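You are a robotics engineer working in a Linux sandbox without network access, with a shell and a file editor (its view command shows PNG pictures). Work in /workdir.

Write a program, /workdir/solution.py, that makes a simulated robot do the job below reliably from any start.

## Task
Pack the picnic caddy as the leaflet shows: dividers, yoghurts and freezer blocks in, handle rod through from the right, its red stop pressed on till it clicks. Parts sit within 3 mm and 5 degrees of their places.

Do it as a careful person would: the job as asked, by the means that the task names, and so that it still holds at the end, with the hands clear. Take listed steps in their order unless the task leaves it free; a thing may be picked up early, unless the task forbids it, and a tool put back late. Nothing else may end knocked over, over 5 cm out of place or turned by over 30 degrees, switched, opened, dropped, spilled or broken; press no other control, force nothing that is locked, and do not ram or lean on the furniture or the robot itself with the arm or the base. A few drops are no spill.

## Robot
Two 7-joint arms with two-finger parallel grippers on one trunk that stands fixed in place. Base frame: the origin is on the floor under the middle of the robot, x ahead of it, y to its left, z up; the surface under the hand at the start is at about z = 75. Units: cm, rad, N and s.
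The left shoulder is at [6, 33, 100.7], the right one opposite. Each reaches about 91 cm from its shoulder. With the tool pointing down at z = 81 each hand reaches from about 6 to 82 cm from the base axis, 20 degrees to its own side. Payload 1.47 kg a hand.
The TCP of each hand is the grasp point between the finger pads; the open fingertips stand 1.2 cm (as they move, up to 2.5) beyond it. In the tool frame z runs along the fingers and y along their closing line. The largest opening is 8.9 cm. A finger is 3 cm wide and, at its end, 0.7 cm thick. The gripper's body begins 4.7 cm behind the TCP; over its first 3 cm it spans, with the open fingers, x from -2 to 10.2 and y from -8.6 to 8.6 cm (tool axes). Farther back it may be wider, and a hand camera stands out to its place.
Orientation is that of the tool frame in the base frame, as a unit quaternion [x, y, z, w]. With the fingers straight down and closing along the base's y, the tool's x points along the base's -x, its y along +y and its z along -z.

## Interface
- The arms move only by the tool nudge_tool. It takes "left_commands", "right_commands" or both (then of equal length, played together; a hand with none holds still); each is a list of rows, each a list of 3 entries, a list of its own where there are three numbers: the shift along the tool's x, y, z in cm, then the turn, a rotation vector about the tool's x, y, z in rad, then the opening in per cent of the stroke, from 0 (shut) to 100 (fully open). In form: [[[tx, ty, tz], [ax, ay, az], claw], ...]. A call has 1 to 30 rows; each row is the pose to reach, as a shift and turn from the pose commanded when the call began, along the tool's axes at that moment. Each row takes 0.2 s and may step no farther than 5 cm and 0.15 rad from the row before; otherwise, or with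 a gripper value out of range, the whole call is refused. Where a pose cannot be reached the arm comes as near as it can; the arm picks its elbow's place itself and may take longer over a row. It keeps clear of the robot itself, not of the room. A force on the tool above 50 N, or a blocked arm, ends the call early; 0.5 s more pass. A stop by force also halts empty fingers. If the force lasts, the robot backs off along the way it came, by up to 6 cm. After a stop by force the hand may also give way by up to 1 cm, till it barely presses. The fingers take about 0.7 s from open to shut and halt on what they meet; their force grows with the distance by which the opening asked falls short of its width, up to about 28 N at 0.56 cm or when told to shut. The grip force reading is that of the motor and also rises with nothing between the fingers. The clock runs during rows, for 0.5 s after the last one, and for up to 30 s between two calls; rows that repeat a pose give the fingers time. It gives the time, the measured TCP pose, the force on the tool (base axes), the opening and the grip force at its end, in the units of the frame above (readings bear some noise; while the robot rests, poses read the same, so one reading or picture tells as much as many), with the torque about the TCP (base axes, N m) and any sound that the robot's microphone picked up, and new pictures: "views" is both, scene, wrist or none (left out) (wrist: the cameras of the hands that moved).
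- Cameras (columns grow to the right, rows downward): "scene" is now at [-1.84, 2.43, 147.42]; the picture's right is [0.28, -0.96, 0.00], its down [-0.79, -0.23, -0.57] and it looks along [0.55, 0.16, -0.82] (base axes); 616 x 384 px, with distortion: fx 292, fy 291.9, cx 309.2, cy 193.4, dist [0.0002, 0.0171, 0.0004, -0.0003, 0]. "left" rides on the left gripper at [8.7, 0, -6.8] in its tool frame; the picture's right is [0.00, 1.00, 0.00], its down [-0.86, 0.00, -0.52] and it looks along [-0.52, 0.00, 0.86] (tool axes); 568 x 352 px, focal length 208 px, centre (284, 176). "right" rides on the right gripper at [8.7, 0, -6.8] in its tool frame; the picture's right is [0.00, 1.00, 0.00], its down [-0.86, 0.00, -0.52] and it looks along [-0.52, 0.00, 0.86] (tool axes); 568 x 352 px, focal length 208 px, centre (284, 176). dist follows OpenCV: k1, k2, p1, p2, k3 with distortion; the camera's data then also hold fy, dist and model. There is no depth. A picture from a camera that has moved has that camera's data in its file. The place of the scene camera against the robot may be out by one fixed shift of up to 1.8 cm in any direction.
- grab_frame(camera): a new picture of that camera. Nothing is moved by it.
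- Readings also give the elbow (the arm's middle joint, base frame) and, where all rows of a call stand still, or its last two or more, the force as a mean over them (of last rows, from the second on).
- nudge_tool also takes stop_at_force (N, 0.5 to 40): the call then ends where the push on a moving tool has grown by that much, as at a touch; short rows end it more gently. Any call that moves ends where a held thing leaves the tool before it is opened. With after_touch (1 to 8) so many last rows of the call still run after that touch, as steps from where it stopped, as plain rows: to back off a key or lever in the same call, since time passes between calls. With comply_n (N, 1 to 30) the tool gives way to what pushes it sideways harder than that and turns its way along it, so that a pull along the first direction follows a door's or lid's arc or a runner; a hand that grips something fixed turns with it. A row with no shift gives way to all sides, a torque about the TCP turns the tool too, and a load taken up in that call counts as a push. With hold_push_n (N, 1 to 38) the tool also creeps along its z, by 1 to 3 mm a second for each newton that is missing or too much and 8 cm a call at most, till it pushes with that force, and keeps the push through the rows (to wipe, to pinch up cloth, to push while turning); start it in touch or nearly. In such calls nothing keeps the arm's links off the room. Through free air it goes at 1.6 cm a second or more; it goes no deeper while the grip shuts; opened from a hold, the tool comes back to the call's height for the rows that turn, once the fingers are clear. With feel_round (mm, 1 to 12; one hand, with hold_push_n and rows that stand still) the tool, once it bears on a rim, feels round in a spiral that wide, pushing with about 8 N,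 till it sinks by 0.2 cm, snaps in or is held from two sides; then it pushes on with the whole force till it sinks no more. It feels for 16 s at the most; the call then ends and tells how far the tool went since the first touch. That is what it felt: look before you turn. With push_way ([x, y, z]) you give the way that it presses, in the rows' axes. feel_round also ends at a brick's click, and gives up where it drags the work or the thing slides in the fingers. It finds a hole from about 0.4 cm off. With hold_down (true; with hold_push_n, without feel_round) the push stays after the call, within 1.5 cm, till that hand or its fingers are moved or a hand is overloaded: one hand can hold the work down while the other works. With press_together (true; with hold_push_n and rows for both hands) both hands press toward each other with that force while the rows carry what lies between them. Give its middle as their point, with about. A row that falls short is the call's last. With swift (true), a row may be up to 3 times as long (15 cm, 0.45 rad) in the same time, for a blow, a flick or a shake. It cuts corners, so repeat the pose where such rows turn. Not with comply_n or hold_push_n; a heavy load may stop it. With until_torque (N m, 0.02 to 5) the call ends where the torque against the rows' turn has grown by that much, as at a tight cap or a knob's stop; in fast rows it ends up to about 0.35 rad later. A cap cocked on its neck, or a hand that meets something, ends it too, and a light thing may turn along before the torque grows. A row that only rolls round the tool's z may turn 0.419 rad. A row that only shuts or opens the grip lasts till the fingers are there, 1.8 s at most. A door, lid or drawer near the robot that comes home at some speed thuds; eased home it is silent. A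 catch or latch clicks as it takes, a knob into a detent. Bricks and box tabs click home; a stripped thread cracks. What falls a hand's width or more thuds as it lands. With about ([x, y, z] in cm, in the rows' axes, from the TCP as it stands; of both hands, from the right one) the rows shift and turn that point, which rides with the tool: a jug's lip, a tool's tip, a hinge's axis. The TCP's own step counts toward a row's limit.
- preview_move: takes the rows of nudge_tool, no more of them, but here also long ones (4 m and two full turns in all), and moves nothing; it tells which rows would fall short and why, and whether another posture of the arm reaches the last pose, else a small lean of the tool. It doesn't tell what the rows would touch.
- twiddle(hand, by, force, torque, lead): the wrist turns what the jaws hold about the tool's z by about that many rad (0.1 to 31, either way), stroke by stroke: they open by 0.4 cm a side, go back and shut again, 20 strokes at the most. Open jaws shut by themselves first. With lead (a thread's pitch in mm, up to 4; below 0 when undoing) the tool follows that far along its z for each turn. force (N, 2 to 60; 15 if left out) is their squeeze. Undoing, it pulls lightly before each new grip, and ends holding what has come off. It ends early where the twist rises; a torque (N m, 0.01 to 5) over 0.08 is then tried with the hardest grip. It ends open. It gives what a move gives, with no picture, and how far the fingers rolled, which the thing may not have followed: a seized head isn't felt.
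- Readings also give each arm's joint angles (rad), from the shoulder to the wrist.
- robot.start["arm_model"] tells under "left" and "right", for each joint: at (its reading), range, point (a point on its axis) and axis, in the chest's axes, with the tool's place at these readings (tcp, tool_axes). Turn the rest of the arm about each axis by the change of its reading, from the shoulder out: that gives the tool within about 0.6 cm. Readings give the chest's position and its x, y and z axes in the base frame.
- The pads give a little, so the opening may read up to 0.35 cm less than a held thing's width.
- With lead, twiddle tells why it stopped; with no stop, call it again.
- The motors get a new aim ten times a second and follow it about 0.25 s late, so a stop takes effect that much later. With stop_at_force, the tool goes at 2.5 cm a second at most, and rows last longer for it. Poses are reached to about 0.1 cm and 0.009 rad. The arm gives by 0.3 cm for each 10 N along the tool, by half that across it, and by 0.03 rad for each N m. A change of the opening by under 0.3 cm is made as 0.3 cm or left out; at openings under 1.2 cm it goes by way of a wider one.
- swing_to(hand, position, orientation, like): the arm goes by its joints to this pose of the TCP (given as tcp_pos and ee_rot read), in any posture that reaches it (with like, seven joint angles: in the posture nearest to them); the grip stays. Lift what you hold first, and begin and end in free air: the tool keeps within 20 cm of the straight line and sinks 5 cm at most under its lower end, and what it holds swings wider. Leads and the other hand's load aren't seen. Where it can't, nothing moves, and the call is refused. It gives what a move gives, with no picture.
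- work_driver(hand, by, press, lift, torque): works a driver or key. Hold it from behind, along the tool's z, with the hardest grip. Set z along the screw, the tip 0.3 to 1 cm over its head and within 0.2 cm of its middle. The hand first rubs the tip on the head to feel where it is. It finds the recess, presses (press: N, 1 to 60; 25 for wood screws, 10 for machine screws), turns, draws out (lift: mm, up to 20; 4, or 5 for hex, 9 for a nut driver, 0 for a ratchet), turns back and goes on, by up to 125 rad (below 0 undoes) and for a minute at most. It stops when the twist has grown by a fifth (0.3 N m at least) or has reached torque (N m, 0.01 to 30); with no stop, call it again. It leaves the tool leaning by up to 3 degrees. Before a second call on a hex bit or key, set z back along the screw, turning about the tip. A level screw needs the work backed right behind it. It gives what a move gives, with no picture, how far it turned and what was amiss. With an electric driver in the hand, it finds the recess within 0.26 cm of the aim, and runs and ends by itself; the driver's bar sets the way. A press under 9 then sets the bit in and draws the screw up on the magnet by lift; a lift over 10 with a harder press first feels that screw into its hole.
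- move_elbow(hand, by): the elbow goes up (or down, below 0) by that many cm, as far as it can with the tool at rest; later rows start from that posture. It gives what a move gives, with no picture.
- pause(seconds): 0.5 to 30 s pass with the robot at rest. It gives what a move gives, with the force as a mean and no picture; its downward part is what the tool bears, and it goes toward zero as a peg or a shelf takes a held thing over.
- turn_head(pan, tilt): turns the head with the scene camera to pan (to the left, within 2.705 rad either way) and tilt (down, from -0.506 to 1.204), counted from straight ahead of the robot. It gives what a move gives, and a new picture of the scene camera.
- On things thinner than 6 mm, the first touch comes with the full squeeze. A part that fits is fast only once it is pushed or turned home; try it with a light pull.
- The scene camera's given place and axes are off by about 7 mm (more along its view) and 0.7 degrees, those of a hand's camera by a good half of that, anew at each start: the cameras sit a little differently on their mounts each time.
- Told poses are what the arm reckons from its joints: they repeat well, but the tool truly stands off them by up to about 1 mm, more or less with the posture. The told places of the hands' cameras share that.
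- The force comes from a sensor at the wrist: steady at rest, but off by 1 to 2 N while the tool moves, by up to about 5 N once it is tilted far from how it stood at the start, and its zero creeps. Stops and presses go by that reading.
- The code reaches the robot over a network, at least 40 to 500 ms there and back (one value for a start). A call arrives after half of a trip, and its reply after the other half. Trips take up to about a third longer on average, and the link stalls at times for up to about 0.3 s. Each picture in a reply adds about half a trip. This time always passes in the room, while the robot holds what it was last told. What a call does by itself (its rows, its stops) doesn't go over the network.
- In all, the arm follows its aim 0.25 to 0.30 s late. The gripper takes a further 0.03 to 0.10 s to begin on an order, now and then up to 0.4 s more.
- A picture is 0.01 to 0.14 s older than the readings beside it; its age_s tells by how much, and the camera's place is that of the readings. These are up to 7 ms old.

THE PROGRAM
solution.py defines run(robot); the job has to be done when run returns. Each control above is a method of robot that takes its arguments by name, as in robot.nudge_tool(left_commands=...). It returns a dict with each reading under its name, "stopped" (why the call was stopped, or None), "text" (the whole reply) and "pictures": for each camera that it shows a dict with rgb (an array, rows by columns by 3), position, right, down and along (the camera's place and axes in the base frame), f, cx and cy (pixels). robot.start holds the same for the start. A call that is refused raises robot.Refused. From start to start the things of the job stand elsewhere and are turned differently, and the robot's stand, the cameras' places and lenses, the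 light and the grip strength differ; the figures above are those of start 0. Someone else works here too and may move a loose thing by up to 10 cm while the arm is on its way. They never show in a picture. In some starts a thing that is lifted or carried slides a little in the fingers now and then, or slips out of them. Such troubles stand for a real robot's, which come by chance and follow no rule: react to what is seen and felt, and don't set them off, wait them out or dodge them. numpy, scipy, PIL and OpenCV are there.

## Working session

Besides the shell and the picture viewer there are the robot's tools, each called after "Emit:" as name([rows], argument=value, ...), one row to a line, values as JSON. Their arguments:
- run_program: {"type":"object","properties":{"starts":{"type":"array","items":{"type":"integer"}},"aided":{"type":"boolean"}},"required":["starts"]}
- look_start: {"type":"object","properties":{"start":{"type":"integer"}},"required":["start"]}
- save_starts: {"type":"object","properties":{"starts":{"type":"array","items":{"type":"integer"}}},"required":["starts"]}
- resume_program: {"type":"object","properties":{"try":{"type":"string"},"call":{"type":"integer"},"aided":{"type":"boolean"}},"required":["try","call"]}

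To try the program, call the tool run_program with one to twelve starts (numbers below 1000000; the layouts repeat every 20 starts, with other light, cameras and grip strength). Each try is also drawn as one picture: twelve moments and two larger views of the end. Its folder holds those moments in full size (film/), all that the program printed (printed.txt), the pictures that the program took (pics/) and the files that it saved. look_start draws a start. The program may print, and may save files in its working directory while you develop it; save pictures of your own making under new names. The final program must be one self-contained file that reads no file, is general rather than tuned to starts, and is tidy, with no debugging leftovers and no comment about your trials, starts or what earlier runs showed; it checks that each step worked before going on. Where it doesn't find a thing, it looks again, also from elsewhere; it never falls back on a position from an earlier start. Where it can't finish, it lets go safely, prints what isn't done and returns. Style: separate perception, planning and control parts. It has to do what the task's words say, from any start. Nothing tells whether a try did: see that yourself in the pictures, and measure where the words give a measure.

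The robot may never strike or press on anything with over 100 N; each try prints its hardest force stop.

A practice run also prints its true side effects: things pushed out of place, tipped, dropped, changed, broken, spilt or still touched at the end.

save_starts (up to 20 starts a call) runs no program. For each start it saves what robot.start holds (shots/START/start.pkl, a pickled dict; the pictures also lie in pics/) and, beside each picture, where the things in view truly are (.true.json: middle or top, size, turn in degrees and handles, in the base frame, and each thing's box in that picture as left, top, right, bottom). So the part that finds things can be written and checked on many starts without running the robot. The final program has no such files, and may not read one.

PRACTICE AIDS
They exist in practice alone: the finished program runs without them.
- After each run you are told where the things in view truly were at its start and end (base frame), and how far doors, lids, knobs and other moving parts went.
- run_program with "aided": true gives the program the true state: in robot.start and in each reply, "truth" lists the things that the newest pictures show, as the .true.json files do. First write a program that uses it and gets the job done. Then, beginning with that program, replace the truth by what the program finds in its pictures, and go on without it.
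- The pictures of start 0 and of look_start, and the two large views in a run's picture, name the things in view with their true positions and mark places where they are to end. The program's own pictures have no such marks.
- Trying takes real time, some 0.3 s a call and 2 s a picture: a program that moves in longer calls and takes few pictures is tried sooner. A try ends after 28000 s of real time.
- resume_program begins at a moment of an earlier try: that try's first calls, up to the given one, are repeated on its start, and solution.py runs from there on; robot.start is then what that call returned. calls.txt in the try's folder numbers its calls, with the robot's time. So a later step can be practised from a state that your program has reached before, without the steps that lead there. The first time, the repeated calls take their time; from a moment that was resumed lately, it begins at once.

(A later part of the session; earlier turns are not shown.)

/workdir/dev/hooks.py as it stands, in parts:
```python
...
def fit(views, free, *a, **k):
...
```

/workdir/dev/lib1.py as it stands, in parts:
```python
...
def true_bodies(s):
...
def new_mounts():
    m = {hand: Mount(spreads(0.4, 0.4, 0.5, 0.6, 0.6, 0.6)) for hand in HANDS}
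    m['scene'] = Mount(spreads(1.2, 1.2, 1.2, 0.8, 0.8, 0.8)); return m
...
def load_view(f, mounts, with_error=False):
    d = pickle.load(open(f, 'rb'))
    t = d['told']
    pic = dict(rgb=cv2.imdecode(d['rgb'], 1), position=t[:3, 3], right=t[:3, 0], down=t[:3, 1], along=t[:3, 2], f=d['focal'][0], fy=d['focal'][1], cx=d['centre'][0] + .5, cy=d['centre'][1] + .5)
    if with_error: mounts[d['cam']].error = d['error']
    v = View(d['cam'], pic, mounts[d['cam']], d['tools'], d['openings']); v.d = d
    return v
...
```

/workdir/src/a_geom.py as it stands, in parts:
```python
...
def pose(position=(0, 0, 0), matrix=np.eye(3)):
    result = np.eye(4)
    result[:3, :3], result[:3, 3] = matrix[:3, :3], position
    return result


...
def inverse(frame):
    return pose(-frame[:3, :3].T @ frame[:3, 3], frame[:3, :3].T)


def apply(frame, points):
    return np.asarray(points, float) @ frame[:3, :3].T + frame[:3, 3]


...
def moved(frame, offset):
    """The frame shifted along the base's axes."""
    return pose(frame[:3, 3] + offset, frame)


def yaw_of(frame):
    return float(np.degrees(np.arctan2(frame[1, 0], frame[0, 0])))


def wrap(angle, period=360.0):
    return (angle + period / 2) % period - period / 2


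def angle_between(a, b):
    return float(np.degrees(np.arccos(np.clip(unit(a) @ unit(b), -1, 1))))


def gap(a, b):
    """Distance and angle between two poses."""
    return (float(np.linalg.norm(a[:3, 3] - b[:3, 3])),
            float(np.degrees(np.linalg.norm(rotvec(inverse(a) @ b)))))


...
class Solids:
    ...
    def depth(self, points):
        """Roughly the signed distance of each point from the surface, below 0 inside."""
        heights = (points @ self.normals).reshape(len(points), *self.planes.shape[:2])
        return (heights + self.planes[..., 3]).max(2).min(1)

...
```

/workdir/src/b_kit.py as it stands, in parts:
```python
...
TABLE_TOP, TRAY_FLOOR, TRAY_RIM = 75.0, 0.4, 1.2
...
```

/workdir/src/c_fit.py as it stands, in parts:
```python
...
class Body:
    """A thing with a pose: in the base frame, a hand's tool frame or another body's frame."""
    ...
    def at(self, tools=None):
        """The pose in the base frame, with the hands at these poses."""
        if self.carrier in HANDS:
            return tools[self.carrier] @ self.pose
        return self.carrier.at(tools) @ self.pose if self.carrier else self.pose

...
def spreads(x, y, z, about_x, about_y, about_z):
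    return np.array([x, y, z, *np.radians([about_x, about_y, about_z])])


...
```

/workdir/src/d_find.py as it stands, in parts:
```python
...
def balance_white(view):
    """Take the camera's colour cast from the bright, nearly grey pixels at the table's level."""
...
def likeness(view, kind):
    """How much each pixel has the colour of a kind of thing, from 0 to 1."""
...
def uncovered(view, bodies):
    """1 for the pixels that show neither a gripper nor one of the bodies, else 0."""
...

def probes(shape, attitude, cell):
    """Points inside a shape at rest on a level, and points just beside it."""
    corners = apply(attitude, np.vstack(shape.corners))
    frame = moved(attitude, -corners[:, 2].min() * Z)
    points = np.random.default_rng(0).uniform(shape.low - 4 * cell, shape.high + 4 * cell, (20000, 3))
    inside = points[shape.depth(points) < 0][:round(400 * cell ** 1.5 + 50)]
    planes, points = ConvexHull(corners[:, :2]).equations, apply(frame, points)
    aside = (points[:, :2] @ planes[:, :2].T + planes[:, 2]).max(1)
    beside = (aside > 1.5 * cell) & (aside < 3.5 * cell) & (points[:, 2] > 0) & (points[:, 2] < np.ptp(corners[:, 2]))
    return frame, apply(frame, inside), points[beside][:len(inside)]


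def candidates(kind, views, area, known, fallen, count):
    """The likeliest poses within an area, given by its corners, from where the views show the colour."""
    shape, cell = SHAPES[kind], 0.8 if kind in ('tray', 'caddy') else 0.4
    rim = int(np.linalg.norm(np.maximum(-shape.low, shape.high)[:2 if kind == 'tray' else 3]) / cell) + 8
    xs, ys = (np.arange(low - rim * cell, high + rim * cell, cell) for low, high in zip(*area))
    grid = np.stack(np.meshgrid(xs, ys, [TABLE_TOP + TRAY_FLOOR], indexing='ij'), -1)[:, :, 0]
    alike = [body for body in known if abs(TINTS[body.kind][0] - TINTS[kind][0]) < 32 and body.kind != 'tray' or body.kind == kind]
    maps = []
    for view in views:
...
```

Emit:
run_program(starts=[0,2,4,6,7,10,11,13,15,16,18,19], aided=true)

```text
start 0: the program ran to its end; ended at 47 s after 25 calls; force stops 0; side effects: none; picture: runs/011_start0/film.png
truly, at the start (base frame, cm): wooden picnic caddy middle [45.5, 18.0, 82.8], turned 130.0 degrees; short divider middle [42.7, 58.4, 77.8], turned -90.0 degrees; short divider middle [42.7, 43.6, 77.8], turned -90.0 degrees; short divider middle [37.7, 58.4, 77.8], turned -90.0 degrees; long divider middle [47.5, 51.0, 77.8], turned -90.0 degrees; handle rod middle [32.3, 51.0, 77.0], turned -74.0 degrees; sealed grape yoghurt middle [43.0, -1.2, 80.3], turned -89.0 degrees; sealed grape yoghurt middle [43.2, -8.8, 80.3], turned -89.0 degrees; sealed grape yoghurt middle [43.4, -16.4, 80.3], turned -89.0 degrees; blue freezer block middle [43.5, -24.0, 80.2], turned -89.0 degrees; sealed orange yoghurt middle [33.8, -1.4, 80.3], turned -89.0 degrees; sealed orange yoghurt middle [34.0, -9.0, 80.3], turned -89.0 degrees; sealed orange yoghurt middle [34.2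, -16.6, 80.3], turned -89.0 degrees; blue freezer block middle [34.3, -24.2, 80.2], turned -89.0 degrees; red end stop middle [37.3, 43.6, 76.3], turned -90.0 degrees; blue ice cream ball middle [61.3, -7.0, 77.9], turned -10.0 degrees
truly, at the end (base frame, cm): wooden picnic caddy middle [45.5, 18.0, 82.8], turned 130.0 degrees; short divider middle [42.7, 58.4, 77.8], turned -90.0 degrees; short divider middle [42.7, 43.6, 77.8], turned -90.0 degrees; short divider middle [37.7, 58.4, 77.8], turned -90.0 degrees; long divider middle [47.5, 51.0, 77.8], turned -90.0 degrees; handle rod middle [32.3, 51.0, 77.0], turned -74.0 degrees; sealed grape yoghurt middle [43.0, -1.2, 80.3], turned -89.0 degrees; sealed grape yoghurt middle [43.2, -8.8, 80.3], turned -89.0 degrees; sealed grape yoghurt middle [43.4, -16.4, 80.3], turned -89.0 degrees; blue freezer block middle [43.5, -24.0, 80.2], turned -89.0 degrees; sealed orange yoghurt middle [33.8, -1.4, 80.3], turned -89.0 degrees; sealed orange yoghurt middle [34.0, -9.0, 80.3], turned -89.0 degrees; sealed orange yoghurt middle [34.2, -16.6, 80.3], turned -89.0 degrees; blue freezer block middle [34.3, -24.2, 80.2], turned -89.0 degrees; red end stop middle [37.3, 43.6, 76.3], turned -90.0 degrees; left caddy tray middle [39.5, 51.0, 75.9], turned -90.0 degrees

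start 2: the program ran to its end; ended at 54 s after 25 calls; force stops 0; side effects: none; picture: runs/011_start2/film.png
truly, at the start (base frame, cm): wooden picnic caddy middle [60.6, 9.9, 82.8], turned -88.0 degrees; short divider middle [56.7, 48.9, 77.8], turned -93.0 degrees; short divider middle [56.0, 34.1, 77.8], turned -93.0 degrees; short divider middle [51.7, 49.1, 77.8], turned -93.0 degrees; long divider middle [61.1, 41.2, 77.8], turned -93.0 degrees; handle rod middle [45.9, 42.0, 77.0], turned -77.0 degrees; sealed grape yoghurt middle [57.7, -11.0, 80.3], turned -87.0 degrees; sealed grape yoghurt middle [58.1, -18.5, 80.3], turned -87.0 degrees; sealed grape yoghurt middle [58.4, -26.1, 80.3], turned -87.0 degrees; blue freezer block middle [58.8, -33.7, 80.2], turned -87.0 degrees; sealed orange yoghurt middle [48.5, -11.4, 80.3], turned -87.0 degrees; sealed orange yoghurt middle [48.9, -19.0, 80.3], turned -87.0 degrees; sealed orange yoghurt middle [49.2, -26.6, 80.3], turned -87.0 degrees; blue freezer block middle [49.6, -34.2, 80.2], turned -87.0 degrees; red end stop middle [50.6, 34.3, 76.3], turned -93.0 degrees; right caddy tray middle [53.6, -22.6, 75.6], turned -87.0 degrees
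truly, at the end (base frame, cm): wooden picnic caddy middle [60.6, 9.9, 82.8], turned -88.0 degrees; short divider middle [56.7, 48.9, 77.8], turned -93.0 degrees; short divider middle [56.0, 34.1, 77.8], turned -93.0 degrees; short divider middle [51.7, 49.1, 77.8], turned -93.0 degrees; long divider middle [61.1, 41.2, 77.8], turned -93.0 degrees; handle rod middle [45.9, 42.0, 77.0], turned -77.0 degrees; sealed grape yoghurt middle [57.7, -11.0, 80.3], turned -87.0 degrees; sealed grape yoghurt middle [58.1, -18.5, 80.3], turned -87.0 degrees; sealed grape yoghurt middle [58.4, -26.1, 80.3], turned -87.0 degrees; blue freezer block middle [58.8, -33.7, 80.2], turned -87.0 degrees; sealed orange yoghurt middle [48.5, -11.4, 80.3], turned -87.0 degrees; sealed orange yoghurt middle [48.9, -19.0, 80.3], turned -87.0 degrees; sealed orange yoghurt middle [49.2, -26.6, 80.3], turned -87.0 degrees; blue freezer block middle [49.6, -34.2, 80.2], turned -87.0 degrees; red end stop middle [50.6, 34.3, 76.3], turned -93.0 degrees; right caddy tray middle [53.6, -22.6, 75.6], turned -87.0 degrees

start 4: the program ran to its end; ended at 51 s after 23 calls; force stops 0; side effects: none; picture: runs/011_start4/film.png
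truly, at the start (base frame, cm): wooden picnic caddy middle [58.8, 16.9, 82.8], turned -170.0 degrees; short divider middle [56.6, 64.2, 77.8], turned -89.0 degrees; short divider middle [57.0, 49.4, 77.8], turned -89.0 degrees; short divider middle [51.6, 64.1, 77.8], turned -89.0 degrees; long divider middle [61.6, 57.0, 77.8], turned -89.0 degrees; handle rod middle [46.4, 56.6, 77.0], turned -73.0 degrees; sealed grape yoghurt middle [59.1, 1.4, 80.3], turned -90.0 degrees; sealed grape yoghurt middle [59.1, -6.2, 80.3], turned -90.0 degrees; sealed grape yoghurt middle [59.1, -13.8, 80.3], turned -90.0 degrees; blue freezer block middle [59.1, -21.4, 80.2], turned -90.0 degrees; sealed orange yoghurt middle [49.9, 1.4, 80.3], turned -90.0 degrees; sealed orange yoghurt middle [49.9, -6.2, 80.3], turned -90.0 degrees; sealed orange yoghurt middle [49.9, -13.8, 80.3], turned -90.0 degrees; blue freezer block middle [49.9, -21.4, 80.2], turned -90.0 degrees; red end stop middle [51.6, 49.3, 76.3], turned -89.0 degrees; right caddy tray middle [54.5, -10.0, 75.6], turned -90.0 degrees
truly, at the end (base frame, cm): wooden picnic caddy middle [58.8, 16.9, 82.8], turned -170.0 degrees; short divider middle [56.6, 64.2, 77.8], turned -89.0 degrees; short divider middle [57.0, 49.4, 77.8], turned -89.0 degrees; short divider middle [51.6, 64.1, 77.8], turned -89.0 degrees; long divider middle [61.6, 57.0, 77.8], turned -89.0 degrees; handle rod middle [46.4, 56.6, 77.0], turned -73.0 degrees; sealed grape yoghurt middle [59.1, 1.4, 80.3], turned -90.0 degrees; sealed grape yoghurt middle [59.1, -6.2, 80.3], turned -90.0 degrees; sealed grape yoghurt middle [59.1, -13.8, 80.3], turned -90.0 degrees; blue freezer block middle [59.1, -21.4, 80.2], turned -90.0 degrees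; sealed orange yoghurt middle [49.9, 1.4, 80.3], turned -90.0 degrees; sealed orange yoghurt middle [49.9, -6.2, 80.3], turned -90.0 degrees; sealed orange yoghurt middle [49.9, -13.8, 80.3], turned -90.0 degrees; blue freezer block middle [49.9, -21.4, 80.2], turned -90.0 degrees; red end stop middle [51.6, 49.3, 76.3], turned -89.0 degrees; left caddy tray middle [53.6, 56.7, 75.9], turned -89.0 degrees

start 6: the program ran to its end; ended at 49 s after 25 calls; force stops 0; side effects: none; picture: runs/011_start6/film.png
truly, at the start (base frame, cm): wooden picnic caddy middle [55.7, 1.1, 82.8], turned -86.0 degrees; short divider middle [46.2, 38.4, 77.8], turned -92.0 degrees; short divider middle [45.7, 23.6, 77.8], turned -92.0 degrees; short divider middle [41.2, 38.5, 77.8], turned -92.0 degrees; long divider middle [50.7, 30.8, 77.8], turned -92.0 degrees; handle rod middle [35.5, 31.3, 77.0], turned -76.0 degrees; sealed grape yoghurt middle [47.2, -20.2, 80.3], turned -87.0 degrees; sealed grape yoghurt middle [47.6, -27.8, 80.3], turned -87.0 degrees; sealed grape yoghurt middle [48.1, -35.4, 80.3], turned -87.0 degrees; blue freezer block middle [48.5, -43.0, 80.2], turned -87.0 degrees; sealed orange yoghurt middle [38.0, -20.7, 80.3], turned -87.0 degrees; sealed orange yoghurt middle [38.4, -28.3, 80.3], turned -87.0 degrees; sealed orange yoghurt middle [38.9, -35.9, 80.3], turned -87.0 degrees; blue freezer block middle [39.3, -43.5, 80.2], turned -87.0 degrees; red end stop middle [40.3, 23.8, 76.3], turned -92.0 degrees; right caddy tray middle [43.2, -31.8, 75.6], turned -87.0 degrees
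truly, at the end (base frame, cm): wooden picnic caddy middle [55.7, 1.1, 82.8], turned -86.0 degrees; short divider middle [46.2, 38.4, 77.8], turned -92.0 degrees; short divider middle [45.7, 23.6, 77.8], turned -92.0 degrees; short divider middle [41.2, 38.5, 77.8], turned -92.0 degrees; long divider middle [50.7, 30.8, 77.8], turned -92.0 degrees; handle rod middle [35.5, 31.3, 77.0], turned -76.0 degrees; sealed grape yoghurt middle [47.2, -20.2, 80.3], turned -87.0 degrees; sealed grape yoghurt middle [47.6, -27.8, 80.3], turned -87.0 degrees; sealed grape yoghurt middle [48.1, -35.4, 80.3], turned -87.0 degrees; blue freezer block middle [48.5, -43.0, 80.2], turned -87.0 degrees; sealed orange yoghurt middle [38.0, -20.7, 80.3], turned -87.0 degrees; sealed orange yoghurt middle [38.4, -28.3, 80.3], turned -87.0 degrees; sealed orange yoghurt middle [38.9, -35.9, 80.3], turned -87.0 degrees; blue freezer block middle [39.3, -43.5, 80.2], turned -87.0 degrees; red end stop middle [40.3, 23.8, 76.3], turned -92.0 degrees; left caddy tray middle [42.7, 31.1, 75.9], turned -92.0 degrees

start 7: the program ran to its end; ended at 48 s after 24 calls; force stops 0; side effects: none; picture: runs/011_start7/film.png
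truly, at the start (base frame, cm): wooden picnic caddy middle [59.6, 10.9, 82.8], turned -95.0 degrees; short divider middle [52.3, 48.3, 77.8], turned -89.0 degrees; short divider middle [52.6, 33.5, 77.8], turned -89.0 degrees; short divider middle [47.3, 48.2, 77.8], turned -89.0 degrees; long divider middle [57.2, 41.0, 77.8], turned -89.0 degrees; handle rod middle [42.0, 40.7, 77.0], turned -73.0 degrees; sealed grape yoghurt middle [53.5, -8.3, 80.3], turned -90.0 degrees; sealed grape yoghurt middle [53.5, -15.9, 80.3], turned -90.0 degrees; sealed grape yoghurt middle [53.5, -23.5, 80.3], turned -90.0 degrees; blue freezer block middle [53.5, -31.1, 80.2], turned -90.0 degrees; sealed orange yoghurt middle [44.3, -8.3, 80.3], turned -90.0 degrees; sealed orange yoghurt middle [44.3, -15.9, 80.3], turned -90.0 degrees; sealed orange yoghurt middle [44.3, -23.5, 80.3], turned -90.0 degrees; blue freezer block middle [44.3, -31.1, 80.2], turned -90.0 degrees; red end stop middle [47.2, 33.4, 76.3], turned -89.0 degrees; right caddy tray middle [48.9, -19.7, 75.6], turned -90.0 degrees
truly, at the end (base frame, cm): wooden picnic caddy middle [59.6, 10.9, 82.8], turned -95.0 degrees; short divider middle [52.3, 48.3, 77.8], turned -89.0 degrees; short divider middle [52.6, 33.5, 77.8], turned -89.0 degrees; short divider middle [47.3, 48.2, 77.8], turned -89.0 degrees; long divider middle [57.2, 41.0, 77.8], turned -89.0 degrees; handle rod middle [42.0, 40.7, 77.0], turned -73.0 degrees; sealed grape yoghurt middle [53.5, -8.3, 80.3], turned -90.0 degrees; sealed grape yoghurt middle [53.5, -15.9, 80.3], turned -90.0 degrees; sealed grape yoghurt middle [53.5, -23.5, 80.3], turned -90.0 degrees; blue freezer block middle [53.5, -31.1, 80.2], turned -90.0 degrees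; sealed orange yoghurt middle [44.3, -8.3, 80.3], turned -90.0 degrees; sealed orange yoghurt middle [44.3, -15.9, 80.3], turned -90.0 degrees; sealed orange yoghurt middle [44.3, -23.5, 80.3], turned -90.0 degrees; blue freezer block middle [44.3, -31.1, 80.2], turned -90.0 degrees; red end stop middle [47.2, 33.4, 76.3], turned -89.0 degrees; left caddy tray middle [49.2, 40.8, 75.9], turned -89.0 degrees

start 10: the program ran to its end; ended at 52 s after 25 calls; force stops 0; side effects: none; picture: runs/011_start10/film.png
truly, at the start (base frame, cm): wooden picnic caddy middle [49.6, 0.4, 82.8], turned 138.0 degrees; short divider middle [46.0, 41.1, 77.8], turned -88.0 degrees; short divider middle [46.4, 26.3, 77.8], turned -88.0 degrees; short divider middle [41.0, 41.0, 77.8], turned -88.0 degrees; long divider middle [51.0, 33.9, 77.8], turned -88.0 degrees; handle rod middle [35.8, 33.4, 77.0], turned -72.0 degrees; sealed grape yoghurt middle [47.5, -20.1, 80.3], turned -88.0 degrees; sealed grape yoghurt middle [47.8, -27.7, 80.3], turned -88.0 degrees; sealed grape yoghurt middle [48.1, -35.3, 80.3], turned -88.0 degrees; blue freezer block middle [48.3, -42.9, 80.2], turned -88.0 degrees; sealed orange yoghurt middle [38.4, -20.4, 80.3], turned -88.0 degrees; sealed orange yoghurt middle [38.6, -28.0, 80.3], turned -88.0 degrees; sealed orange yoghurt middle [38.9, -35.6, 80.3], turned -88.0 degrees; blue freezer block middle [39.1, -43.2, 80.2], turned -88.0 degrees; red end stop middle [41.0, 26.2, 76.3], turned -88.0 degrees; right caddy tray middle [43.3, -31.6, 75.6], turned -88.0 degrees
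truly, at the end (base frame, cm): wooden picnic caddy middle [49.6, 0.4, 82.8], turned 138.0 degrees; short divider middle [46.0, 41.1, 77.8], turned -88.0 degrees; short divider middle [46.4, 26.3, 77.8], turned -88.0 degrees; short divider middle [41.0, 41.0, 77.8], turned -88.0 degrees; long divider middle [51.0, 33.9, 77.8], turned -88.0 degrees; handle rod middle [35.8, 33.4, 77.0], turned -72.0 degrees; sealed grape yoghurt middle [47.5, -20.1, 80.3], turned -88.0 degrees; sealed grape yoghurt middle [47.8, -27.7, 80.3], turned -88.0 degrees; sealed grape yoghurt middle [48.1, -35.3, 80.3], turned -88.0 degrees; blue freezer block middle [48.3, -42.9, 80.2], turned -88.0 degrees; sealed orange yoghurt middle [38.4, -20.4, 80.3], turned -88.0 degrees; sealed orange yoghurt middle [38.6, -28.0, 80.3], turned -88.0 degrees; sealed orange yoghurt middle [38.9, -35.6, 80.3], turned -88.0 degrees; blue freezer block middle [39.1, -43.2, 80.2], turned -88.0 degrees; red end stop middle [41.0, 26.2, 76.3], turned -88.0 degrees; left caddy tray middle [43.0, 33.6, 75.9], turned -88.0 degrees

start 11: the program ran to its end; ended at 50 s after 23 calls; force stops 0; side effects: none; picture: runs/011_start11/film.png
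truly, at the start (base frame, cm): wooden picnic caddy middle [51.6, 26.6, 82.8], turned -81.0 degrees; short divider middle [46.2, 64.1, 77.8], turned -88.0 degrees; short divider middle [46.6, 49.3, 77.8], turned -88.0 degrees; short divider middle [41.2, 63.9, 77.8], turned -88.0 degrees; long divider middle [51.2, 56.8, 77.8], turned -88.0 degrees; handle rod middle [36.0, 56.4, 77.0], turned -73.0 degrees; sealed grape yoghurt middle [48.0, 1.2, 80.3], turned -92.0 degrees; sealed grape yoghurt middle [47.7, -6.4, 80.3], turned -92.0 degrees; sealed grape yoghurt middle [47.4, -14.0, 80.3], turned -92.0 degrees; blue freezer block middle [47.1, -21.6, 80.2], turned -92.0 degrees; sealed orange yoghurt middle [38.8, 1.5, 80.3], turned -92.0 degrees; sealed orange yoghurt middle [38.5, -6.1, 80.3], turned -92.0 degrees; sealed orange yoghurt middle [38.2, -13.6, 80.3], turned -92.0 degrees; blue freezer block middle [37.9, -21.2, 80.2], turned -92.0 degrees; red end stop middle [41.2, 49.1, 76.3], turned -88.0 degrees; right caddy tray middle [43.0, -10.0, 75.6], turned -92.0 degrees
truly, at the end (base frame, cm): wooden picnic caddy middle [51.6, 26.6, 82.8], turned -81.0 degrees; short divider middle [46.2, 64.1, 77.8], turned -88.0 degrees; short divider middle [46.6, 49.3, 77.8], turned -88.0 degrees; short divider middle [41.2, 63.9, 77.8], turned -88.0 degrees; long divider middle [51.2, 56.8, 77.8], turned -88.0 degrees; handle rod middle [36.0, 56.4, 77.0], turned -73.0 degrees; sealed grape yoghurt middle [48.0, 1.2, 80.3], turned -92.0 degrees; sealed grape yoghurt middle [47.7, -6.4, 80.3], turned -92.0 degrees; sealed grape yoghurt middle [47.4, -14.0, 80.3], turned -92.0 degrees; blue freezer block middle [47.1, -21.6, 80.2], turned -92.0 degrees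; sealed orange yoghurt middle [38.8, 1.5, 80.3], turned -92.0 degrees; sealed orange yoghurt middle [38.5, -6.1, 80.3], turned -92.0 degrees; sealed orange yoghurt middle [38.2, -13.6, 80.3], turned -92.0 degrees; blue freezer block middle [37.9, -21.2, 80.2], turned -92.0 degrees; red end stop middle [41.2, 49.1, 76.3], turned -88.0 degrees; paper straw middle [62.2, 78.1, 85.8], turned -84.0 degrees

start 13: the program ran to its end; ended at 49 s after 25 calls; force stops 0; side effects: none; picture: runs/011_start13/film.png
truly, at the start (base frame, cm): wooden picnic caddy middle [53.0, 5.1, 82.8], turned -96.0 degrees; short divider middle [46.9, 43.5, 77.8], turned -91.0 degrees; short divider middle [46.6, 28.7, 77.8], turned -91.0 degrees; short divider middle [41.9, 43.6, 77.8], turned -91.0 degrees; long divider middle [51.6, 36.1, 77.8], turned -91.0 degrees; handle rod middle [36.4, 36.3, 77.0], turned -75.0 degrees; sealed grape yoghurt middle [48.4, -14.0, 80.3], turned -92.0 degrees; sealed grape yoghurt middle [48.1, -21.6, 80.3], turned -92.0 degrees; sealed grape yoghurt middle [47.9, -29.2, 80.3], turned -92.0 degrees; blue freezer block middle [47.6, -36.8, 80.2], turned -92.0 degrees; sealed orange yoghurt middle [39.2, -13.7, 80.3], turned -92.0 degrees; sealed orange yoghurt middle [38.9, -21.3, 80.3], turned -92.0 degrees; sealed orange yoghurt middle [38.7, -28.9, 80.3], turned -92.0 degrees; blue freezer block middle [38.4, -36.5, 80.2], turned -92.0 degrees; red end stop middle [41.2, 28.8, 76.3], turned -91.0 degrees; left caddy tray middle [43.6, 36.2, 75.9], turned -91.0 degrees
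truly, at the end (base frame, cm): wooden picnic caddy middle [53.0, 5.1, 82.8], turned -96.0 degrees; short divider middle [46.9, 43.5, 77.8], turned -91.0 degrees; short divider middle [46.6, 28.7, 77.8], turned -91.0 degrees; short divider middle [41.9, 43.6, 77.8], turned -91.0 degrees; long divider middle [51.6, 36.1, 77.8], turned -91.0 degrees; handle rod middle [36.4, 36.3, 77.0], turned -75.0 degrees; sealed grape yoghurt middle [48.4, -14.0, 80.3], turned -92.0 degrees; sealed grape yoghurt middle [48.1, -21.6, 80.3], turned -92.0 degrees; sealed grape yoghurt middle [47.9, -29.2, 80.3], turned -92.0 degrees; blue freezer block middle [47.6, -36.8, 80.2], turned -92.0 degrees; sealed orange yoghurt middle [39.2, -13.7, 80.3], turned -92.0 degrees; sealed orange yoghurt middle [38.9, -21.3, 80.3], turned -92.0 degrees; sealed orange yoghurt middle [38.7, -28.9, 80.3], turned -92.0 degrees; blue freezer block middle [38.4, -36.5, 80.2], turned -92.0 degrees; red end stop middle [41.2, 28.8, 76.3], turned -91.0 degrees; right caddy tray middle [43.4, -25.3, 75.6], turned -92.0 degrees

start 15: the program ran to its end; ended at 46 s after 25 calls; force stops 0; side effects: none; picture: runs/011_start15/film.png
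truly, at the start (base frame, cm): wooden picnic caddy middle [59.4, 10.6, 82.8], turned -92.0 degrees; short divider middle [56.9, 50.7, 77.8], turned -88.0 degrees; short divider middle [57.3, 35.9, 77.8], turned -88.0 degrees; short divider middle [51.9, 50.6, 77.8], turned -88.0 degrees; long divider middle [61.9, 43.5, 77.8], turned -88.0 degrees; handle rod middle [46.7, 43.0, 77.0], turned -72.0 degrees; sealed grape yoghurt middle [59.1, -8.6, 80.3], turned -90.0 degrees; sealed grape yoghurt middle [59.1, -16.2, 80.3], turned -90.0 degrees; sealed grape yoghurt middle [59.1, -23.8, 80.3], turned -90.0 degrees; blue freezer block middle [59.1, -31.4, 80.2], turned -90.0 degrees; sealed orange yoghurt middle [49.9, -8.6, 80.3], turned -90.0 degrees; sealed orange yoghurt middle [49.9, -16.2, 80.3], turned -90.0 degrees; sealed orange yoghurt middle [49.9, -23.8, 80.3], turned -90.0 degrees; blue freezer block middle [49.9, -31.4, 80.2], turned -90.0 degrees; red end stop middle [51.9, 35.8, 76.3], turned -88.0 degrees; left caddy tray middle [53.9, 43.2, 75.9], turned -88.0 degrees
truly, at the end (base frame, cm): wooden picnic caddy middle [59.4, 10.6, 82.8], turned -92.0 degrees; short divider middle [56.9, 50.7, 77.8], turned -88.0 degrees; short divider middle [57.3, 35.9, 77.8], turned -88.0 degrees; short divider middle [51.9, 50.6, 77.8], turned -88.0 degrees; long divider middle [61.9, 43.5, 77.8], turned -88.0 degrees; handle rod middle [46.7, 43.0, 77.0], turned -72.0 degrees; sealed grape yoghurt middle [59.1, -8.6, 80.3], turned -90.0 degrees; sealed grape yoghurt middle [59.1, -16.2, 80.3], turned -90.0 degrees; sealed grape yoghurt middle [59.1, -23.8, 80.3], turned -90.0 degrees; blue freezer block middle [59.1, -31.4, 80.2], turned -90.0 degrees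; sealed orange yoghurt middle [49.9, -8.6, 80.3], turned -90.0 degrees; sealed orange yoghurt middle [49.9, -16.2, 80.3], turned -90.0 degrees; sealed orange yoghurt middle [49.9, -23.8, 80.3], turned -90.0 degrees; blue freezer block middle [49.9, -31.4, 80.2], turned -90.0 degrees; red end stop middle [51.9, 35.8, 76.3], turned -88.0 degrees; left caddy tray middle [53.9, 43.2, 75.9], turned -88.0 degrees

start 16: the program ran to its end; ended at 54 s after 25 calls; force stops 0; side effects: none; picture: runs/011_start16/film.png
truly, at the start (base frame, cm): wooden picnic caddy middle [40.9, 15.4, 82.8], turned 95.0 degrees; short divider middle [35.7, 54.3, 77.8], turned -89.0 degrees; short divider middle [35.9, 39.5, 77.8], turned -89.0 degrees; short divider middle [30.7, 54.2, 77.8], turned -89.0 degrees; long divider middle [40.6, 46.9, 77.8], turned -89.0 degrees; handle rod middle [25.4, 46.7, 77.0], turned -73.0 degrees; sealed grape yoghurt middle [37.5, -4.6, 80.3], turned -89.0 degrees; sealed grape yoghurt middle [37.6, -12.2, 80.3], turned -89.0 degrees; sealed grape yoghurt middle [37.8, -19.8, 80.3], turned -89.0 degrees; blue freezer block middle [38.0, -27.4, 80.2], turned -89.0 degrees; sealed orange yoghurt middle [28.3, -4.8, 80.3], turned -89.0 degrees; sealed orange yoghurt middle [28.4, -12.4, 80.3], turned -89.0 degrees; sealed orange yoghurt middle [28.6, -20.0, 80.3], turned -89.0 degrees; blue freezer block middle [28.8, -27.6, 80.2], turned -89.0 degrees; red end stop middle [30.5, 39.4, 76.3], turned -89.0 degrees; blue ice cream ball middle [56.3, -12.0, 77.9], turned -10.0 degrees
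truly, at the end (base frame, cm): wooden picnic caddy middle [40.9, 15.4, 82.8], turned 95.0 degrees; short divider middle [35.7, 54.3, 77.8], turned -89.0 degrees; short divider middle [35.9, 39.5, 77.8], turned -89.0 degrees; short divider middle [30.7, 54.2, 77.8], turned -89.0 degrees; long divider middle [40.6, 46.9, 77.8], turned -89.0 degrees; handle rod middle [25.4, 46.7, 77.0], turned -73.0 degrees; sealed grape yoghurt middle [37.5, -4.6, 80.3], turned -89.0 degrees; sealed grape yoghurt middle [37.6, -12.2, 80.3], turned -89.0 degrees; sealed grape yoghurt middle [37.8, -19.8, 80.3], turned -89.0 degrees; blue freezer block middle [38.0, -27.4, 80.2], turned -89.0 degrees; sealed orange yoghurt middle [28.3, -4.8, 80.3], turned -89.0 degrees; sealed orange yoghurt middle [28.4, -12.4, 80.3], turned -89.0 degrees; sealed orange yoghurt middle [28.6, -20.0, 80.3], turned -89.0 degrees; blue freezer block middle [28.8, -27.6, 80.2], turned -89.0 degrees; red end stop middle [30.5, 39.4, 76.3], turned -89.0 degrees; mug middle [52.0, 54.5, 79.7], turned 110.0 degrees

start 18: the program ran to its end; ended at 46 s after 24 calls; force stops 0; side effects: none; picture: runs/011_start18/film.png
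truly, at the start (base frame, cm): wooden picnic caddy middle [55.8, 15.1, 82.8], turned -70.0 degrees; short divider middle [52.2, 55.6, 77.8], turned -93.0 degrees; short divider middle [51.6, 40.8, 77.8], turned -93.0 degrees; short divider middle [47.2, 55.9, 77.8], turned -93.0 degrees; long divider middle [56.7, 48.0, 77.8], turned -93.0 degrees; handle rod middle [41.5, 48.7, 77.0], turned -77.0 degrees; sealed grape yoghurt middle [52.7, -4.1, 80.3], turned -91.0 degrees; sealed grape yoghurt middle [52.6, -11.7, 80.3], turned -91.0 degrees; sealed grape yoghurt middle [52.5, -19.3, 80.3], turned -91.0 degrees; blue freezer block middle [52.5, -26.9, 80.2], turned -91.0 degrees; sealed orange yoghurt middle [43.5, -4.0, 80.3], turned -91.0 degrees; sealed orange yoghurt middle [43.4, -11.6, 80.3], turned -91.0 degrees; sealed orange yoghurt middle [43.3, -19.2, 80.3], turned -91.0 degrees; blue freezer block middle [43.3, -26.8, 80.2], turned -91.0 degrees; red end stop middle [46.2, 41.1, 76.3], turned -93.0 degrees; right caddy tray middle [48.0, -15.4, 75.6], turned -91.0 degrees
truly, at the end (base frame, cm): wooden picnic caddy middle [55.8, 15.1, 82.8], turned -70.0 degrees; short divider middle [52.2, 55.6, 77.8], turned -93.0 degrees; short divider middle [51.6, 40.8, 77.8], turned -93.0 degrees; short divider middle [47.2, 55.9, 77.8], turned -93.0 degrees; long divider middle [56.7, 48.0, 77.8], turned -93.0 degrees; handle rod middle [41.5, 48.7, 77.0], turned -77.0 degrees; sealed grape yoghurt middle [52.7, -4.1, 80.3], turned -91.0 degrees; sealed grape yoghurt middle [52.6, -11.7, 80.3], turned -91.0 degrees; sealed grape yoghurt middle [52.5, -19.3, 80.3], turned -91.0 degrees; blue freezer block middle [52.5, -26.9, 80.2], turned -91.0 degrees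; sealed orange yoghurt middle [43.5, -4.0, 80.3], turned -91.0 degrees; sealed orange yoghurt middle [43.4, -11.6, 80.3], turned -91.0 degrees; sealed orange yoghurt middle [43.3, -19.2, 80.3], turned -91.0 degrees; blue freezer block middle [43.3, -26.8, 80.2], turned -91.0 degrees; red end stop middle [46.2, 41.1, 76.3], turned -93.0 degrees; right caddy tray middle [48.0, -15.4, 75.6], turned -91.0 degrees

start 19: the program ran to its end; ended at 53 s after 26 calls; force stops 0; side effects: none; picture: runs/011_start19/film.png
truly, at the start (base frame, cm): wooden picnic caddy middle [49.5, 5.1, 82.8], turned -72.0 degrees; short divider middle [45.7, 46.0, 77.8], turned -87.0 degrees; short divider middle [46.5, 31.2, 77.8], turned -87.0 degrees; short divider middle [40.7, 45.7, 77.8], turned -87.0 degrees; long divider middle [50.9, 38.8, 77.8], turned -87.0 degrees; handle rod middle [35.7, 38.1, 77.0], turned -71.0 degrees; sealed grape yoghurt middle [47.3, -17.0, 80.3], turned -91.0 degrees; sealed grape yoghurt middle [47.2, -24.6, 80.3], turned -91.0 degrees; sealed grape yoghurt middle [47.0, -32.2, 80.3], turned -91.0 degrees; blue freezer block middle [46.9, -39.8, 80.2], turned -91.0 degrees; sealed orange yoghurt middle [38.1, -16.9, 80.3], turned -91.0 degrees; sealed orange yoghurt middle [38.0, -24.5, 80.3], turned -91.0 degrees; sealed orange yoghurt middle [37.9, -32.1, 80.3], turned -91.0 degrees; blue freezer block middle [37.7, -39.7, 80.2], turned -91.0 degrees; red end stop middle [41.1, 30.9, 76.3], turned -87.0 degrees; right caddy tray middle [42.5, -28.3, 75.6], turned -91.0 degrees
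truly, at the end (base frame, cm): wooden picnic caddy middle [49.5, 5.1, 82.8], turned -72.0 degrees; short divider middle [45.7, 46.0, 77.8], turned -87.0 degrees; short divider middle [46.5, 31.2, 77.8], turned -87.0 degrees; short divider middle [40.7, 45.7, 77.8], turned -87.0 degrees; long divider middle [50.9, 38.8, 77.8], turned -87.0 degrees; handle rod middle [35.7, 38.1, 77.0], turned -71.0 degrees; sealed grape yoghurt middle [47.3, -17.0, 80.3], turned -91.0 degrees; sealed grape yoghurt middle [47.2, -24.6, 80.3], turned -91.0 degrees; sealed grape yoghurt middle [47.0, -32.2, 80.3], turned -91.0 degrees; blue freezer block middle [46.9, -39.8, 80.2], turned -91.0 degrees; sealed orange yoghurt middle [38.1, -16.9, 80.3], turned -91.0 degrees; sealed orange yoghurt middle [38.0, -24.5, 80.3], turned -91.0 degrees; sealed orange yoghurt middle [37.9, -32.1, 80.3], turned -91.0 degrees; blue freezer block middle [37.7, -39.7, 80.2], turned -91.0 degrees; red end stop middle [41.1, 30.9, 76.3], turned -87.0 degrees; left caddy tray middle [42.9, 38.4, 75.9], turned -87.0 degrees
```

```bash
cd /workdir && cat runs/011_start*/printed.txt | cut -c1-200 | head -20; cat >> src/d_find.py <<'EOF'


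def floor_under(frame, known):
    """The height of the tray or the table under a pose."""
    on_tray = any((np.abs(apply(inverse(body.pose), frame[:3, 3])) < body.shape.high)[:2].all()
                  for body in known if body.kind == 'tray')
    return TABLE_TOP + TRAY_FLOOR * on_tray


def overlap(body, others):
    """Whether a body takes up room that one of the others has."""
    points = body.shape.corners_and_middles
    for other in others:
        relative = inverse(other.at()) @ body.at()
        if np.mean(other.shape.depth(apply(relative, points)) < 0) > 0.15:
            return True
    return False
EOF
cat > dev/c5.py <<'EOF'
exec(open('/workdir/dev/lib1.py').read())
def err(b,B):
    t=min([t for t in B if t.kind==b.kind],key=lambda t:gap(t.pose,b.pose)[0])
    r=inverse(t.pose)@b.pose
    return (b.pose-t.pose)[:3,3], angle_between(r[:3,2],Z), wrap(yaw_of(r),90 if 'block' in b.kind else 180) if b.kind not in('rod','stop') and 'yog' not in b.kind else 0
for s in map(int, sys.argv[1:]):
    M = new_mounts(); V=[load_view(f,M) for f in sorted(glob.glob(f'/workdir/runs/011_start{s}/v*.pkl'))]; B=true_bodies(s)
    for v in V[:3]: balance_white(v)
    S=V[3:11]
    l,r=B[0].pose[:3,3],B[1].pose[:3,3]
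    area=((min(l[0],r[0])-13,r[1]-20),(max(l[0],r[0])+17,l[1]+20))
    print(s)
    known=[]
    for kind,n in (('tray',2),('caddy',1),('freezer block',2),('grape yoghurt',3),('orange yoghurt',3),('long divider',1),('short divider',3),('rod',1),('stop',1)):
        t=time.time()
        C=candidates(kind,S,area,known,False,n+2)
        r=[]
        for sc,fr in C:
            e=err(Body(kind,fr),B)
            r.append((round(sc,2),round(float(np.linalg.norm(e[0][:2])),1),round(e[2])))
        known+=[b for b in B if b.kind==kind]
        print('  ',kind,r,round(time.time()-t,1))
EOF
python dev/c5.py 0 2 4 6 10 15
```

```text
0
   tray [(0.66, 0.6, 0), (0.6, 0.2, -4), (0.56, 4.6, 0), (0.47, 6.7, -87)] 0.4
   caddy [(0.7, 0.3, 0)] 0.5
   freezer block [(0.55, 0.6, 9), (0.48, 0.5, -11)] 0.6
   grape yoghurt [(0.58, 0.9, 0), (0.57, 0.6, 0), (0.56, 0.3, 0)] 0.6
   orange yoghurt [(0.53, 0.5, 0), (0.51, 0.6, 0), (0.47, 0.7, 0), (0.29, 62.4, 0), (0.29, 60.8, 0)] 0.6
   long divider [(0.7, 4.9, 0), (0.66, 0.2, 0), (0.46, 11.3, 0)] 0.6
   short divider [(0.73, 0.2, 0), (0.72, 0.5, 0), (0.66, 0.7, 0), (0.63, 5.3, 0), (0.3, 14.2, -24)] 0.5
   rod [(0.67, 0.9, 0), (0.28, 10.6, 0), (0.28, 10.6, 0)] 0.4
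   stop [(0.59, 0.1, 0), (0.24, 60.2, 0), (0.24, 45.8, 0)] 0.1
2
   tray [(0.66, 0.9, 3), (0.62, 0.1, -6), (0.35, 12.8, -3), (0.31, 14.4, 12)] 0.4
   caddy [(0.57, 0.6, 3), (0.32, 9.0, 78), (0.29, 9.1, -87)] 0.5
   freezer block [(0.52, 0.4, 7), (0.48, 0.5, -13)] 0.7
   grape yoghurt [(0.57, 0.3, 0), (0.57, 0.4, 0), (0.54, 0.4, 0)] 0.8
   orange yoghurt [(0.6, 0.8, 0), (0.44, 0.9, 0), (0.44, 0.9, 0), (0.41, 42.9, 0), (0.36, 29.3, 0)] 0.7
   long divider [(0.68, 0.3, 0), (0.65, 4.6, 0), (0.63, 6.9, -3)] 0.7
   short divider [(0.71, 1.1, -3), (0.7, 1.1, -3), (0.6, 0.4, 3), (0.59, 0.5, -3), (0.59, 7.1, -3)] 0.5
   rod [(0.66, 1.4, 0), (0.46, 10.6, 0), (0.28, 10.7, 0)] 0.5
   stop [(0.72, 0.1, 0)] 0.2
4
   tray [(0.67, 0.4, -1), (0.6, 0.9, -3), (0.37, 14.4, 3)] 0.4
   caddy [(0.6, 1.1, 0), (0.42, 8.3, 25), (0.29, 18.4, -45)] 0.5
   freezer block [(0.54, 0.4, 10), (0.5, 0.5, -10)] 0.7
   grape yoghurt [(0.58, 0.2, 0), (0.58, 0.2, 0), (0.47, 0.5, 0)] 0.8
   orange yoghurt [(0.56, 0.2, 0), (0.52, 0.2, 0), (0.44, 0.6, 0), (0.34, 23.3, 0), (0.3, 10.2, 0)] 0.6
   long divider [(0.65, 4.9, 2), (0.58, 0.6, -1), (0.46, 8.9, 2)] 0.6
   short divider [(0.65, 1.0, -1), (0.61, 2.3, -1), (0.6, 0.2, -1), (0.56, 5.8, -1), (0.55, 7.0, -1)] 0.5
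   rod [(0.38, 1.0, 0), (0.37, 4.2, 0), (0.29, 10.2, 0)] 0.5
   stop [(0.62, 0.2, 0), (0.25, 49.1, 0)] 0.2
6
   tray [(0.75, 0.3, 2), (0.63, 0.8, 3), (0.46, 7.3, 3)] 0.4
   caddy [(0.68, 0.4, 1)] 0.5
   freezer block [(0.48, 0.5, -3), (0.43, 0.5, -13)] 0.7
   grape yoghurt [(0.57, 0.5, 0), (0.54, 0.3, 0), (0.5, 0.4, 0), (0.23, 43.7, 0)] 0.6
   orange yoghurt [(0.5, 0.8, 0), (0.4, 0.8, 0), (0.38, 0.5, 0), (0.29, 59.8, 0), (0.27, 30.0, 0)] 0.7
   long divider [(0.57, 0.3, -1), (0.54, 5.2, 2), (0.52, 4.7, -1)] 0.6
   short divider [(0.63, 0.2, 2), (0.57, 1.1, 2), (0.39, 1.2, 2), (0.29, 4.9, 2), (0.29, 5.1, 2)] 0.5
   rod [(0.56, 1.6, 0), (0.3, 40.0, 0), (0.3, 43.5, 0)] 0.5
   stop [(0.72, 0.5, 0)] 0.2
10
   tray [(0.69, 0.4, 1), (0.59, 0.3, -5)] 0.4
   caddy [(0.59, 0.4, 2), (0.4, 9.2, 47), (0.4, 10.7, 42)] 0.6
   freezer block [(0.43, 0.9, -12), (0.42, 0.7, -2)] 0.7
   grape yoghurt [(0.57, 0.5, 0), (0.53, 0.2, 0), (0.49, 0.1, 0)] 0.7
   orange yoghurt [(0.5, 0.6, 0), (0.48, 0.7, 0), (0.48, 0.4, 0), (0.34, 68.1, 0), (0.33, 64.0, 0)] 0.7
   long divider [(0.56, 1.7, 1), (0.55, 5.3, 1), (0.55, 0.8, 1)] 0.6
   short divider [(0.54, 0.9, -2), (0.5, 2.6, 4), (0.49, 6.8, 4), (0.49, 4.0, -2), (0.48, 0.9, 4)] 0.4
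   rod [(0.38, 1.9, 0), (0.37, 5.1, 0), (0.29, 15.6, 0)] 0.5
   stop [(0.34, 0.3, 0), (0.25, 54.7, 0), (0.24, 47.5, 0)] 0.2
15
   tray [(0.59, 0.6, -2), (0.59, 1.1, -3), (0.32, 12.8, 85)] 0.4
   caddy [(0.67, 0.7, 2), (0.35, 9.0, -88), (0.32, 8.0, -83)] 0.5
   freezer block [(0.5, 0.6, -10), (0.47, 0.9, 10)] 0.6
   grape yoghurt [(0.53, 0.6, 0), (0.49, 0.6, 0), (0.41, 0.8, 0)] 0.7
   orange yoghurt [(0.58, 0.3, 0), (0.54, 0.6, 0), (0.43, 0.6, 0), (0.33, 25.4, 0), (0.31, 42.0, 0)] 0.7
   long divider [(0.47, 0.7, -2), (0.42, 5.5, -2), (0.38, 6.0, -2)] 0.6
   short divider [(0.47, 1.4, 4), (0.46, 7.3, -2), (0.43, 0.3, -2), (0.43, 4.5, -2), (0.42, 0.9, -2)] 0.4
   rod [(0.61, 1.4, 0), (0.57, 4.6, 0), (0.29, 10.6, 0)] 0.5
   stop [(0.59, 0.6, 0), (0.24, 53.1, 0), (0.24, 45.5, 0)] 0.2
```

```bash
cd /workdir && python - <<'EOF'
s=open('src/d_find.py').read()
a=s.index('def probes('); b=s.index('def candidates(')
s=s[:a]+'''def probes(shape, attitude, cell):
    """The pose of a shape at rest on a level, points inside it, and points just beside it.

    The points crowd toward the ends, since only those tell where a long thing lies along its length.
    """
    corners = apply(attitude, np.vstack(shape.corners))
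    frame = moved(attitude, -corners[:, 2].min() * Z)
    random = np.random.default_rng(0)
    points = shape.low + (shape.high - shape.low) * random.beta(0.6, 0.6, (8000, 3))
    inside = apply(frame, points[shape.depth(points) < 0][:round(400 * cell ** 1.5 + 50)])
    beside = inside.copy()
    for index, point in enumerate(beside):
        axis, side = index % 2, index % 4 // 2 * 2 - 1
        point[axis] = side * (np.abs(corners[:, axis]).max() + random.uniform(1, 3.5) * cell)
    return frame, inside, beside


'''+s[b:]
s=s[:s.index('def overlap(')]
open('src/d_find.py','w').write(s)
s=open('dev/c5.py').read()
s=s.replace("    known=[]\n","    known=[]\n    fit(S,{b:spreads(.04,.04,.04,.1,.1,.4) for b in B[2:]},B[:2],[M['left'],M['right']],(8,5,3,2))\n")
open('dev/c5.py','w').write(s)
EOF
python dev/c5.py 0 2 4 6 10 15
```

```text
0
   tray [(0.62, 0.4, 3), (0.52, 0.2, 2), (0.47, 4.6, 0), (0.4, 8.2, 0)] 0.4
   caddy [(0.61, 0.6, 0)] 0.5
   freezer block [(0.49, 0.2, -1), (0.49, 0.2, -1)] 0.6
   grape yoghurt [(0.64, 0.1, 0), (0.64, 0.3, 0), (0.62, 0.1, 0)] 0.6
   orange yoghurt [(0.61, 0.1, 0), (0.59, 0.1, 0), (0.57, 0.3, 0), (0.27, 49.0, 0)] 0.7
   long divider [(0.68, 0.3, 0), (0.6, 5.0, 0), (0.55, 5.0, 0)] 0.6
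   short divider [(0.67, 0.2, 0), (0.57, 0.7, 0), (0.53, 0.1, 0), (0.44, 6.5, 0), (0.43, 5.1, 0)] 0.4
   rod [(0.51, 0.3, 0), (0.49, 4.9, 0), (0.35, 22.5, 0)] 0.4
   stop [(0.53, 0.1, 0), (0.24, 60.6, 0), (0.23, 51.9, 0)] 0.2
2
   tray [(0.58, 0.1, 0), (0.51, 0.6, 0), (0.36, 7.2, 0), (0.33, 10.9, 72)] 0.4
   caddy [(0.49, 0.5, -2), (0.36, 9.1, 3), (0.29, 7.8, 88)] 0.4
   freezer block [(0.45, 0.4, -3), (0.44, 0.5, 7)] 0.6
   grape yoghurt [(0.59, 0.1, 0), (0.57, 0.1, 0), (0.53, 0.0, 0)] 0.6
   orange yoghurt [(0.67, 0.1, 0), (0.5, 0.0, 0), (0.47, 0.1, 0), (0.41, 42.8, 0), (0.32, 64.6, 0)] 0.6
   long divider [(0.67, 0.3, 0), (0.55, 5.0, 0), (0.5, 5.3, 0)] 0.6
   short divider [(0.6, 0.2, 3), (0.53, 0.3, 3), (0.52, 0.6, 3), (0.52, 1.1, 3), (0.42, 7.4, 3)] 0.4
   rod [(0.57, 0.2, 0), (0.5, 4.9, 0), (0.37, 87.3, 0)] 0.4
   stop [(0.76, 0.1, 0)] 0.1
4
   tray [(0.64, 0.4, 2), (0.53, 0.5, 0), (0.37, 7.2, 86), (0.36, 13.6, -3)] 0.4
   caddy [(0.52, 0.4, 0), (0.31, 11.8, 30)] 0.5
   freezer block [(0.52, 0.2, -10), (0.52, 0.2, 0)] 0.6
   grape yoghurt [(0.63, 0.3, 0), (0.59, 0.3, 0), (0.58, 0.2, 0)] 0.6
   orange yoghurt [(0.57, 0.3, 0), (0.49, 0.2, 0), (0.49, 0.3, 0), (0.31, 23.1, 0), (0.29, 37.8, 0)] 0.6
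   long divider [(0.57, 0.6, 2), (0.53, 4.6, -1), (0.52, 4.3, -1)] 0.6
   short divider [(0.53, 0.1, -2), (0.49, 0.6, -1), (0.43, 1.1, 5), (0.43, 5.5, -2), (0.42, 4.9, -2)] 0.5
   rod [(0.34, 1.4, 0), (0.33, 5.4, 0), (0.32, 7.8, 0)] 0.4
   stop [(0.59, 0.2, 0), (0.24, 63.9, 0)] 0.1
6
   tray [(0.66, 0.3, -1), (0.55, 0.1, 0), (0.46, 6.2, 89), (0.38, 6.8, -87)] 0.4
   caddy [(0.6, 0.8, 1)] 0.4
   freezer block [(0.46, 0.4, -3), (0.39, 0.5, -3), (0.3, 3.6, 17)] 0.6
   grape yoghurt [(0.56, 0.1, 0), (0.54, 0.3, 0), (0.52, 0.3, 0)] 0.6
   orange yoghurt [(0.52, 0.3, 0), (0.44, 0.3, 0), (0.43, 0.1, 0), (0.32, 61.8, 0), (0.25, 60.7, 0)] 0.6
   long divider [(0.62, 0.2, -1), (0.54, 4.9, -1), (0.48, 4.8, -1)] 0.6
   short divider [(0.6, 0.2, 2), (0.51, 0.1, 2), (0.5, 0.7, 2), (0.38, 7.0, -4), (0.32, 2.1, -34)] 0.4
   rod [(0.51, 0.4, 0), (0.44, 5.6, 0), (0.38, 11.2, 0)] 0.4
   stop [(0.75, 0.2, 0)] 0.1
10
   tray [(0.65, 0.4, 1), (0.55, 0.3, 1), (0.4, 5.9, -89), (0.39, 6.2, 85)] 0.5
   caddy [(0.57, 0.4, 2), (0.31, 7.6, -88), (0.3, 9.2, 82)] 0.4
   freezer block [(0.43, 0.1, -2), (0.42, 0.4, -12)] 0.6
   grape yoghurt [(0.53, 0.1, 0), (0.53, 0.1, 0), (0.51, 0.2, 0)] 0.6
   orange yoghurt [(0.6, 0.1, 0), (0.57, 0.2, 0), (0.52, 0.0, 0), (0.37, 60.5, 0), (0.35, 62.9, 0)] 0.6
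   long divider [(0.54, 0.8, 1), (0.45, 4.0, -2), (0.42, 5.2, 1)] 0.6
   short divider [(0.5, 0.4, 4), (0.46, 0.6, -1), (0.41, 0.5, -2), (0.36, 5.9, -2), (0.35, 79.8, -2)] 0.4
   rod [(0.34, 0.6, 0), (0.33, 85.7, 0), (0.26, 9.8, 0)] 0.4
   stop [(0.49, 0.2, 0), (0.24, 62.3, 0), (0.23, 45.6, 0)] 0.1
15
   tray [(0.6, 0.8, 1), (0.57, 0.0, 0), (0.46, 4.7, 1), (0.41, 5.6, 0)] 0.4
   caddy [(0.61, 0.2, 3), (0.33, 8.0, -87)] 0.4
   freezer block [(0.54, 0.3, 0), (0.43, 0.3, -10)] 0.6
   grape yoghurt [(0.6, 0.3, 0), (0.57, 0.3, 0), (0.47, 0.3, 0)] 0.6
   orange yoghurt [(0.68, 0.3, 0), (0.64, 0.3, 0), (0.59, 0.3, 0), (0.31, 25.5, 0), (0.27, 42.0, 0)] 0.6
   long divider [(0.57, 0.2, 1), (0.53, 4.9, 1), (0.49, 4.8, 1)] 0.6
   short divider [(0.63, 0.1, -2), (0.48, 0.3, 4), (0.48, 0.5, -2), (0.37, 6.7, 4), (0.31, 6.2, 34)] 0.4
   rod [(0.54, 0.3, 0), (0.49, 5.4, 0), (0.36, 22.1, 0)] 0.4
   stop [(0.69, 0.3, 0)] 0.1
```

```bash
cd /workdir && cat > dev/c6.py <<'EOF'
exec(open('/workdir/dev/lib1.py').read())
rows=[]
for s,ks in ((4,(7,8)),(10,(9,10)),(15,(9,4))):
    M = new_mounts(); V=[load_view(f,M) for f in sorted(glob.glob(f'/workdir/runs/011_start{s}/v*.pkl'))]
    for v in V[:3]: balance_white(v)
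    for k in ks:
        v=V[k]
        L=np.dstack([likeness(v,'caddy'),likeness(v,'short divider'),likeness(v,'rod')])*uncovered(v,[])[...,None]
        rows.append(np.hstack([v.rgb[::-1,::-1,::-1],(L[::-1,::-1]*255).astype('u1')]))
im=np.vstack([np.hstack(rows[i:i+2]) for i in (0,2,4)])
cv2.imwrite('m0.png',cv2.resize(im,None,fx=.8,fy=.8,interpolation=cv2.INTER_AREA))
EOF
python dev/c6.py
```

```text
(no output)
```

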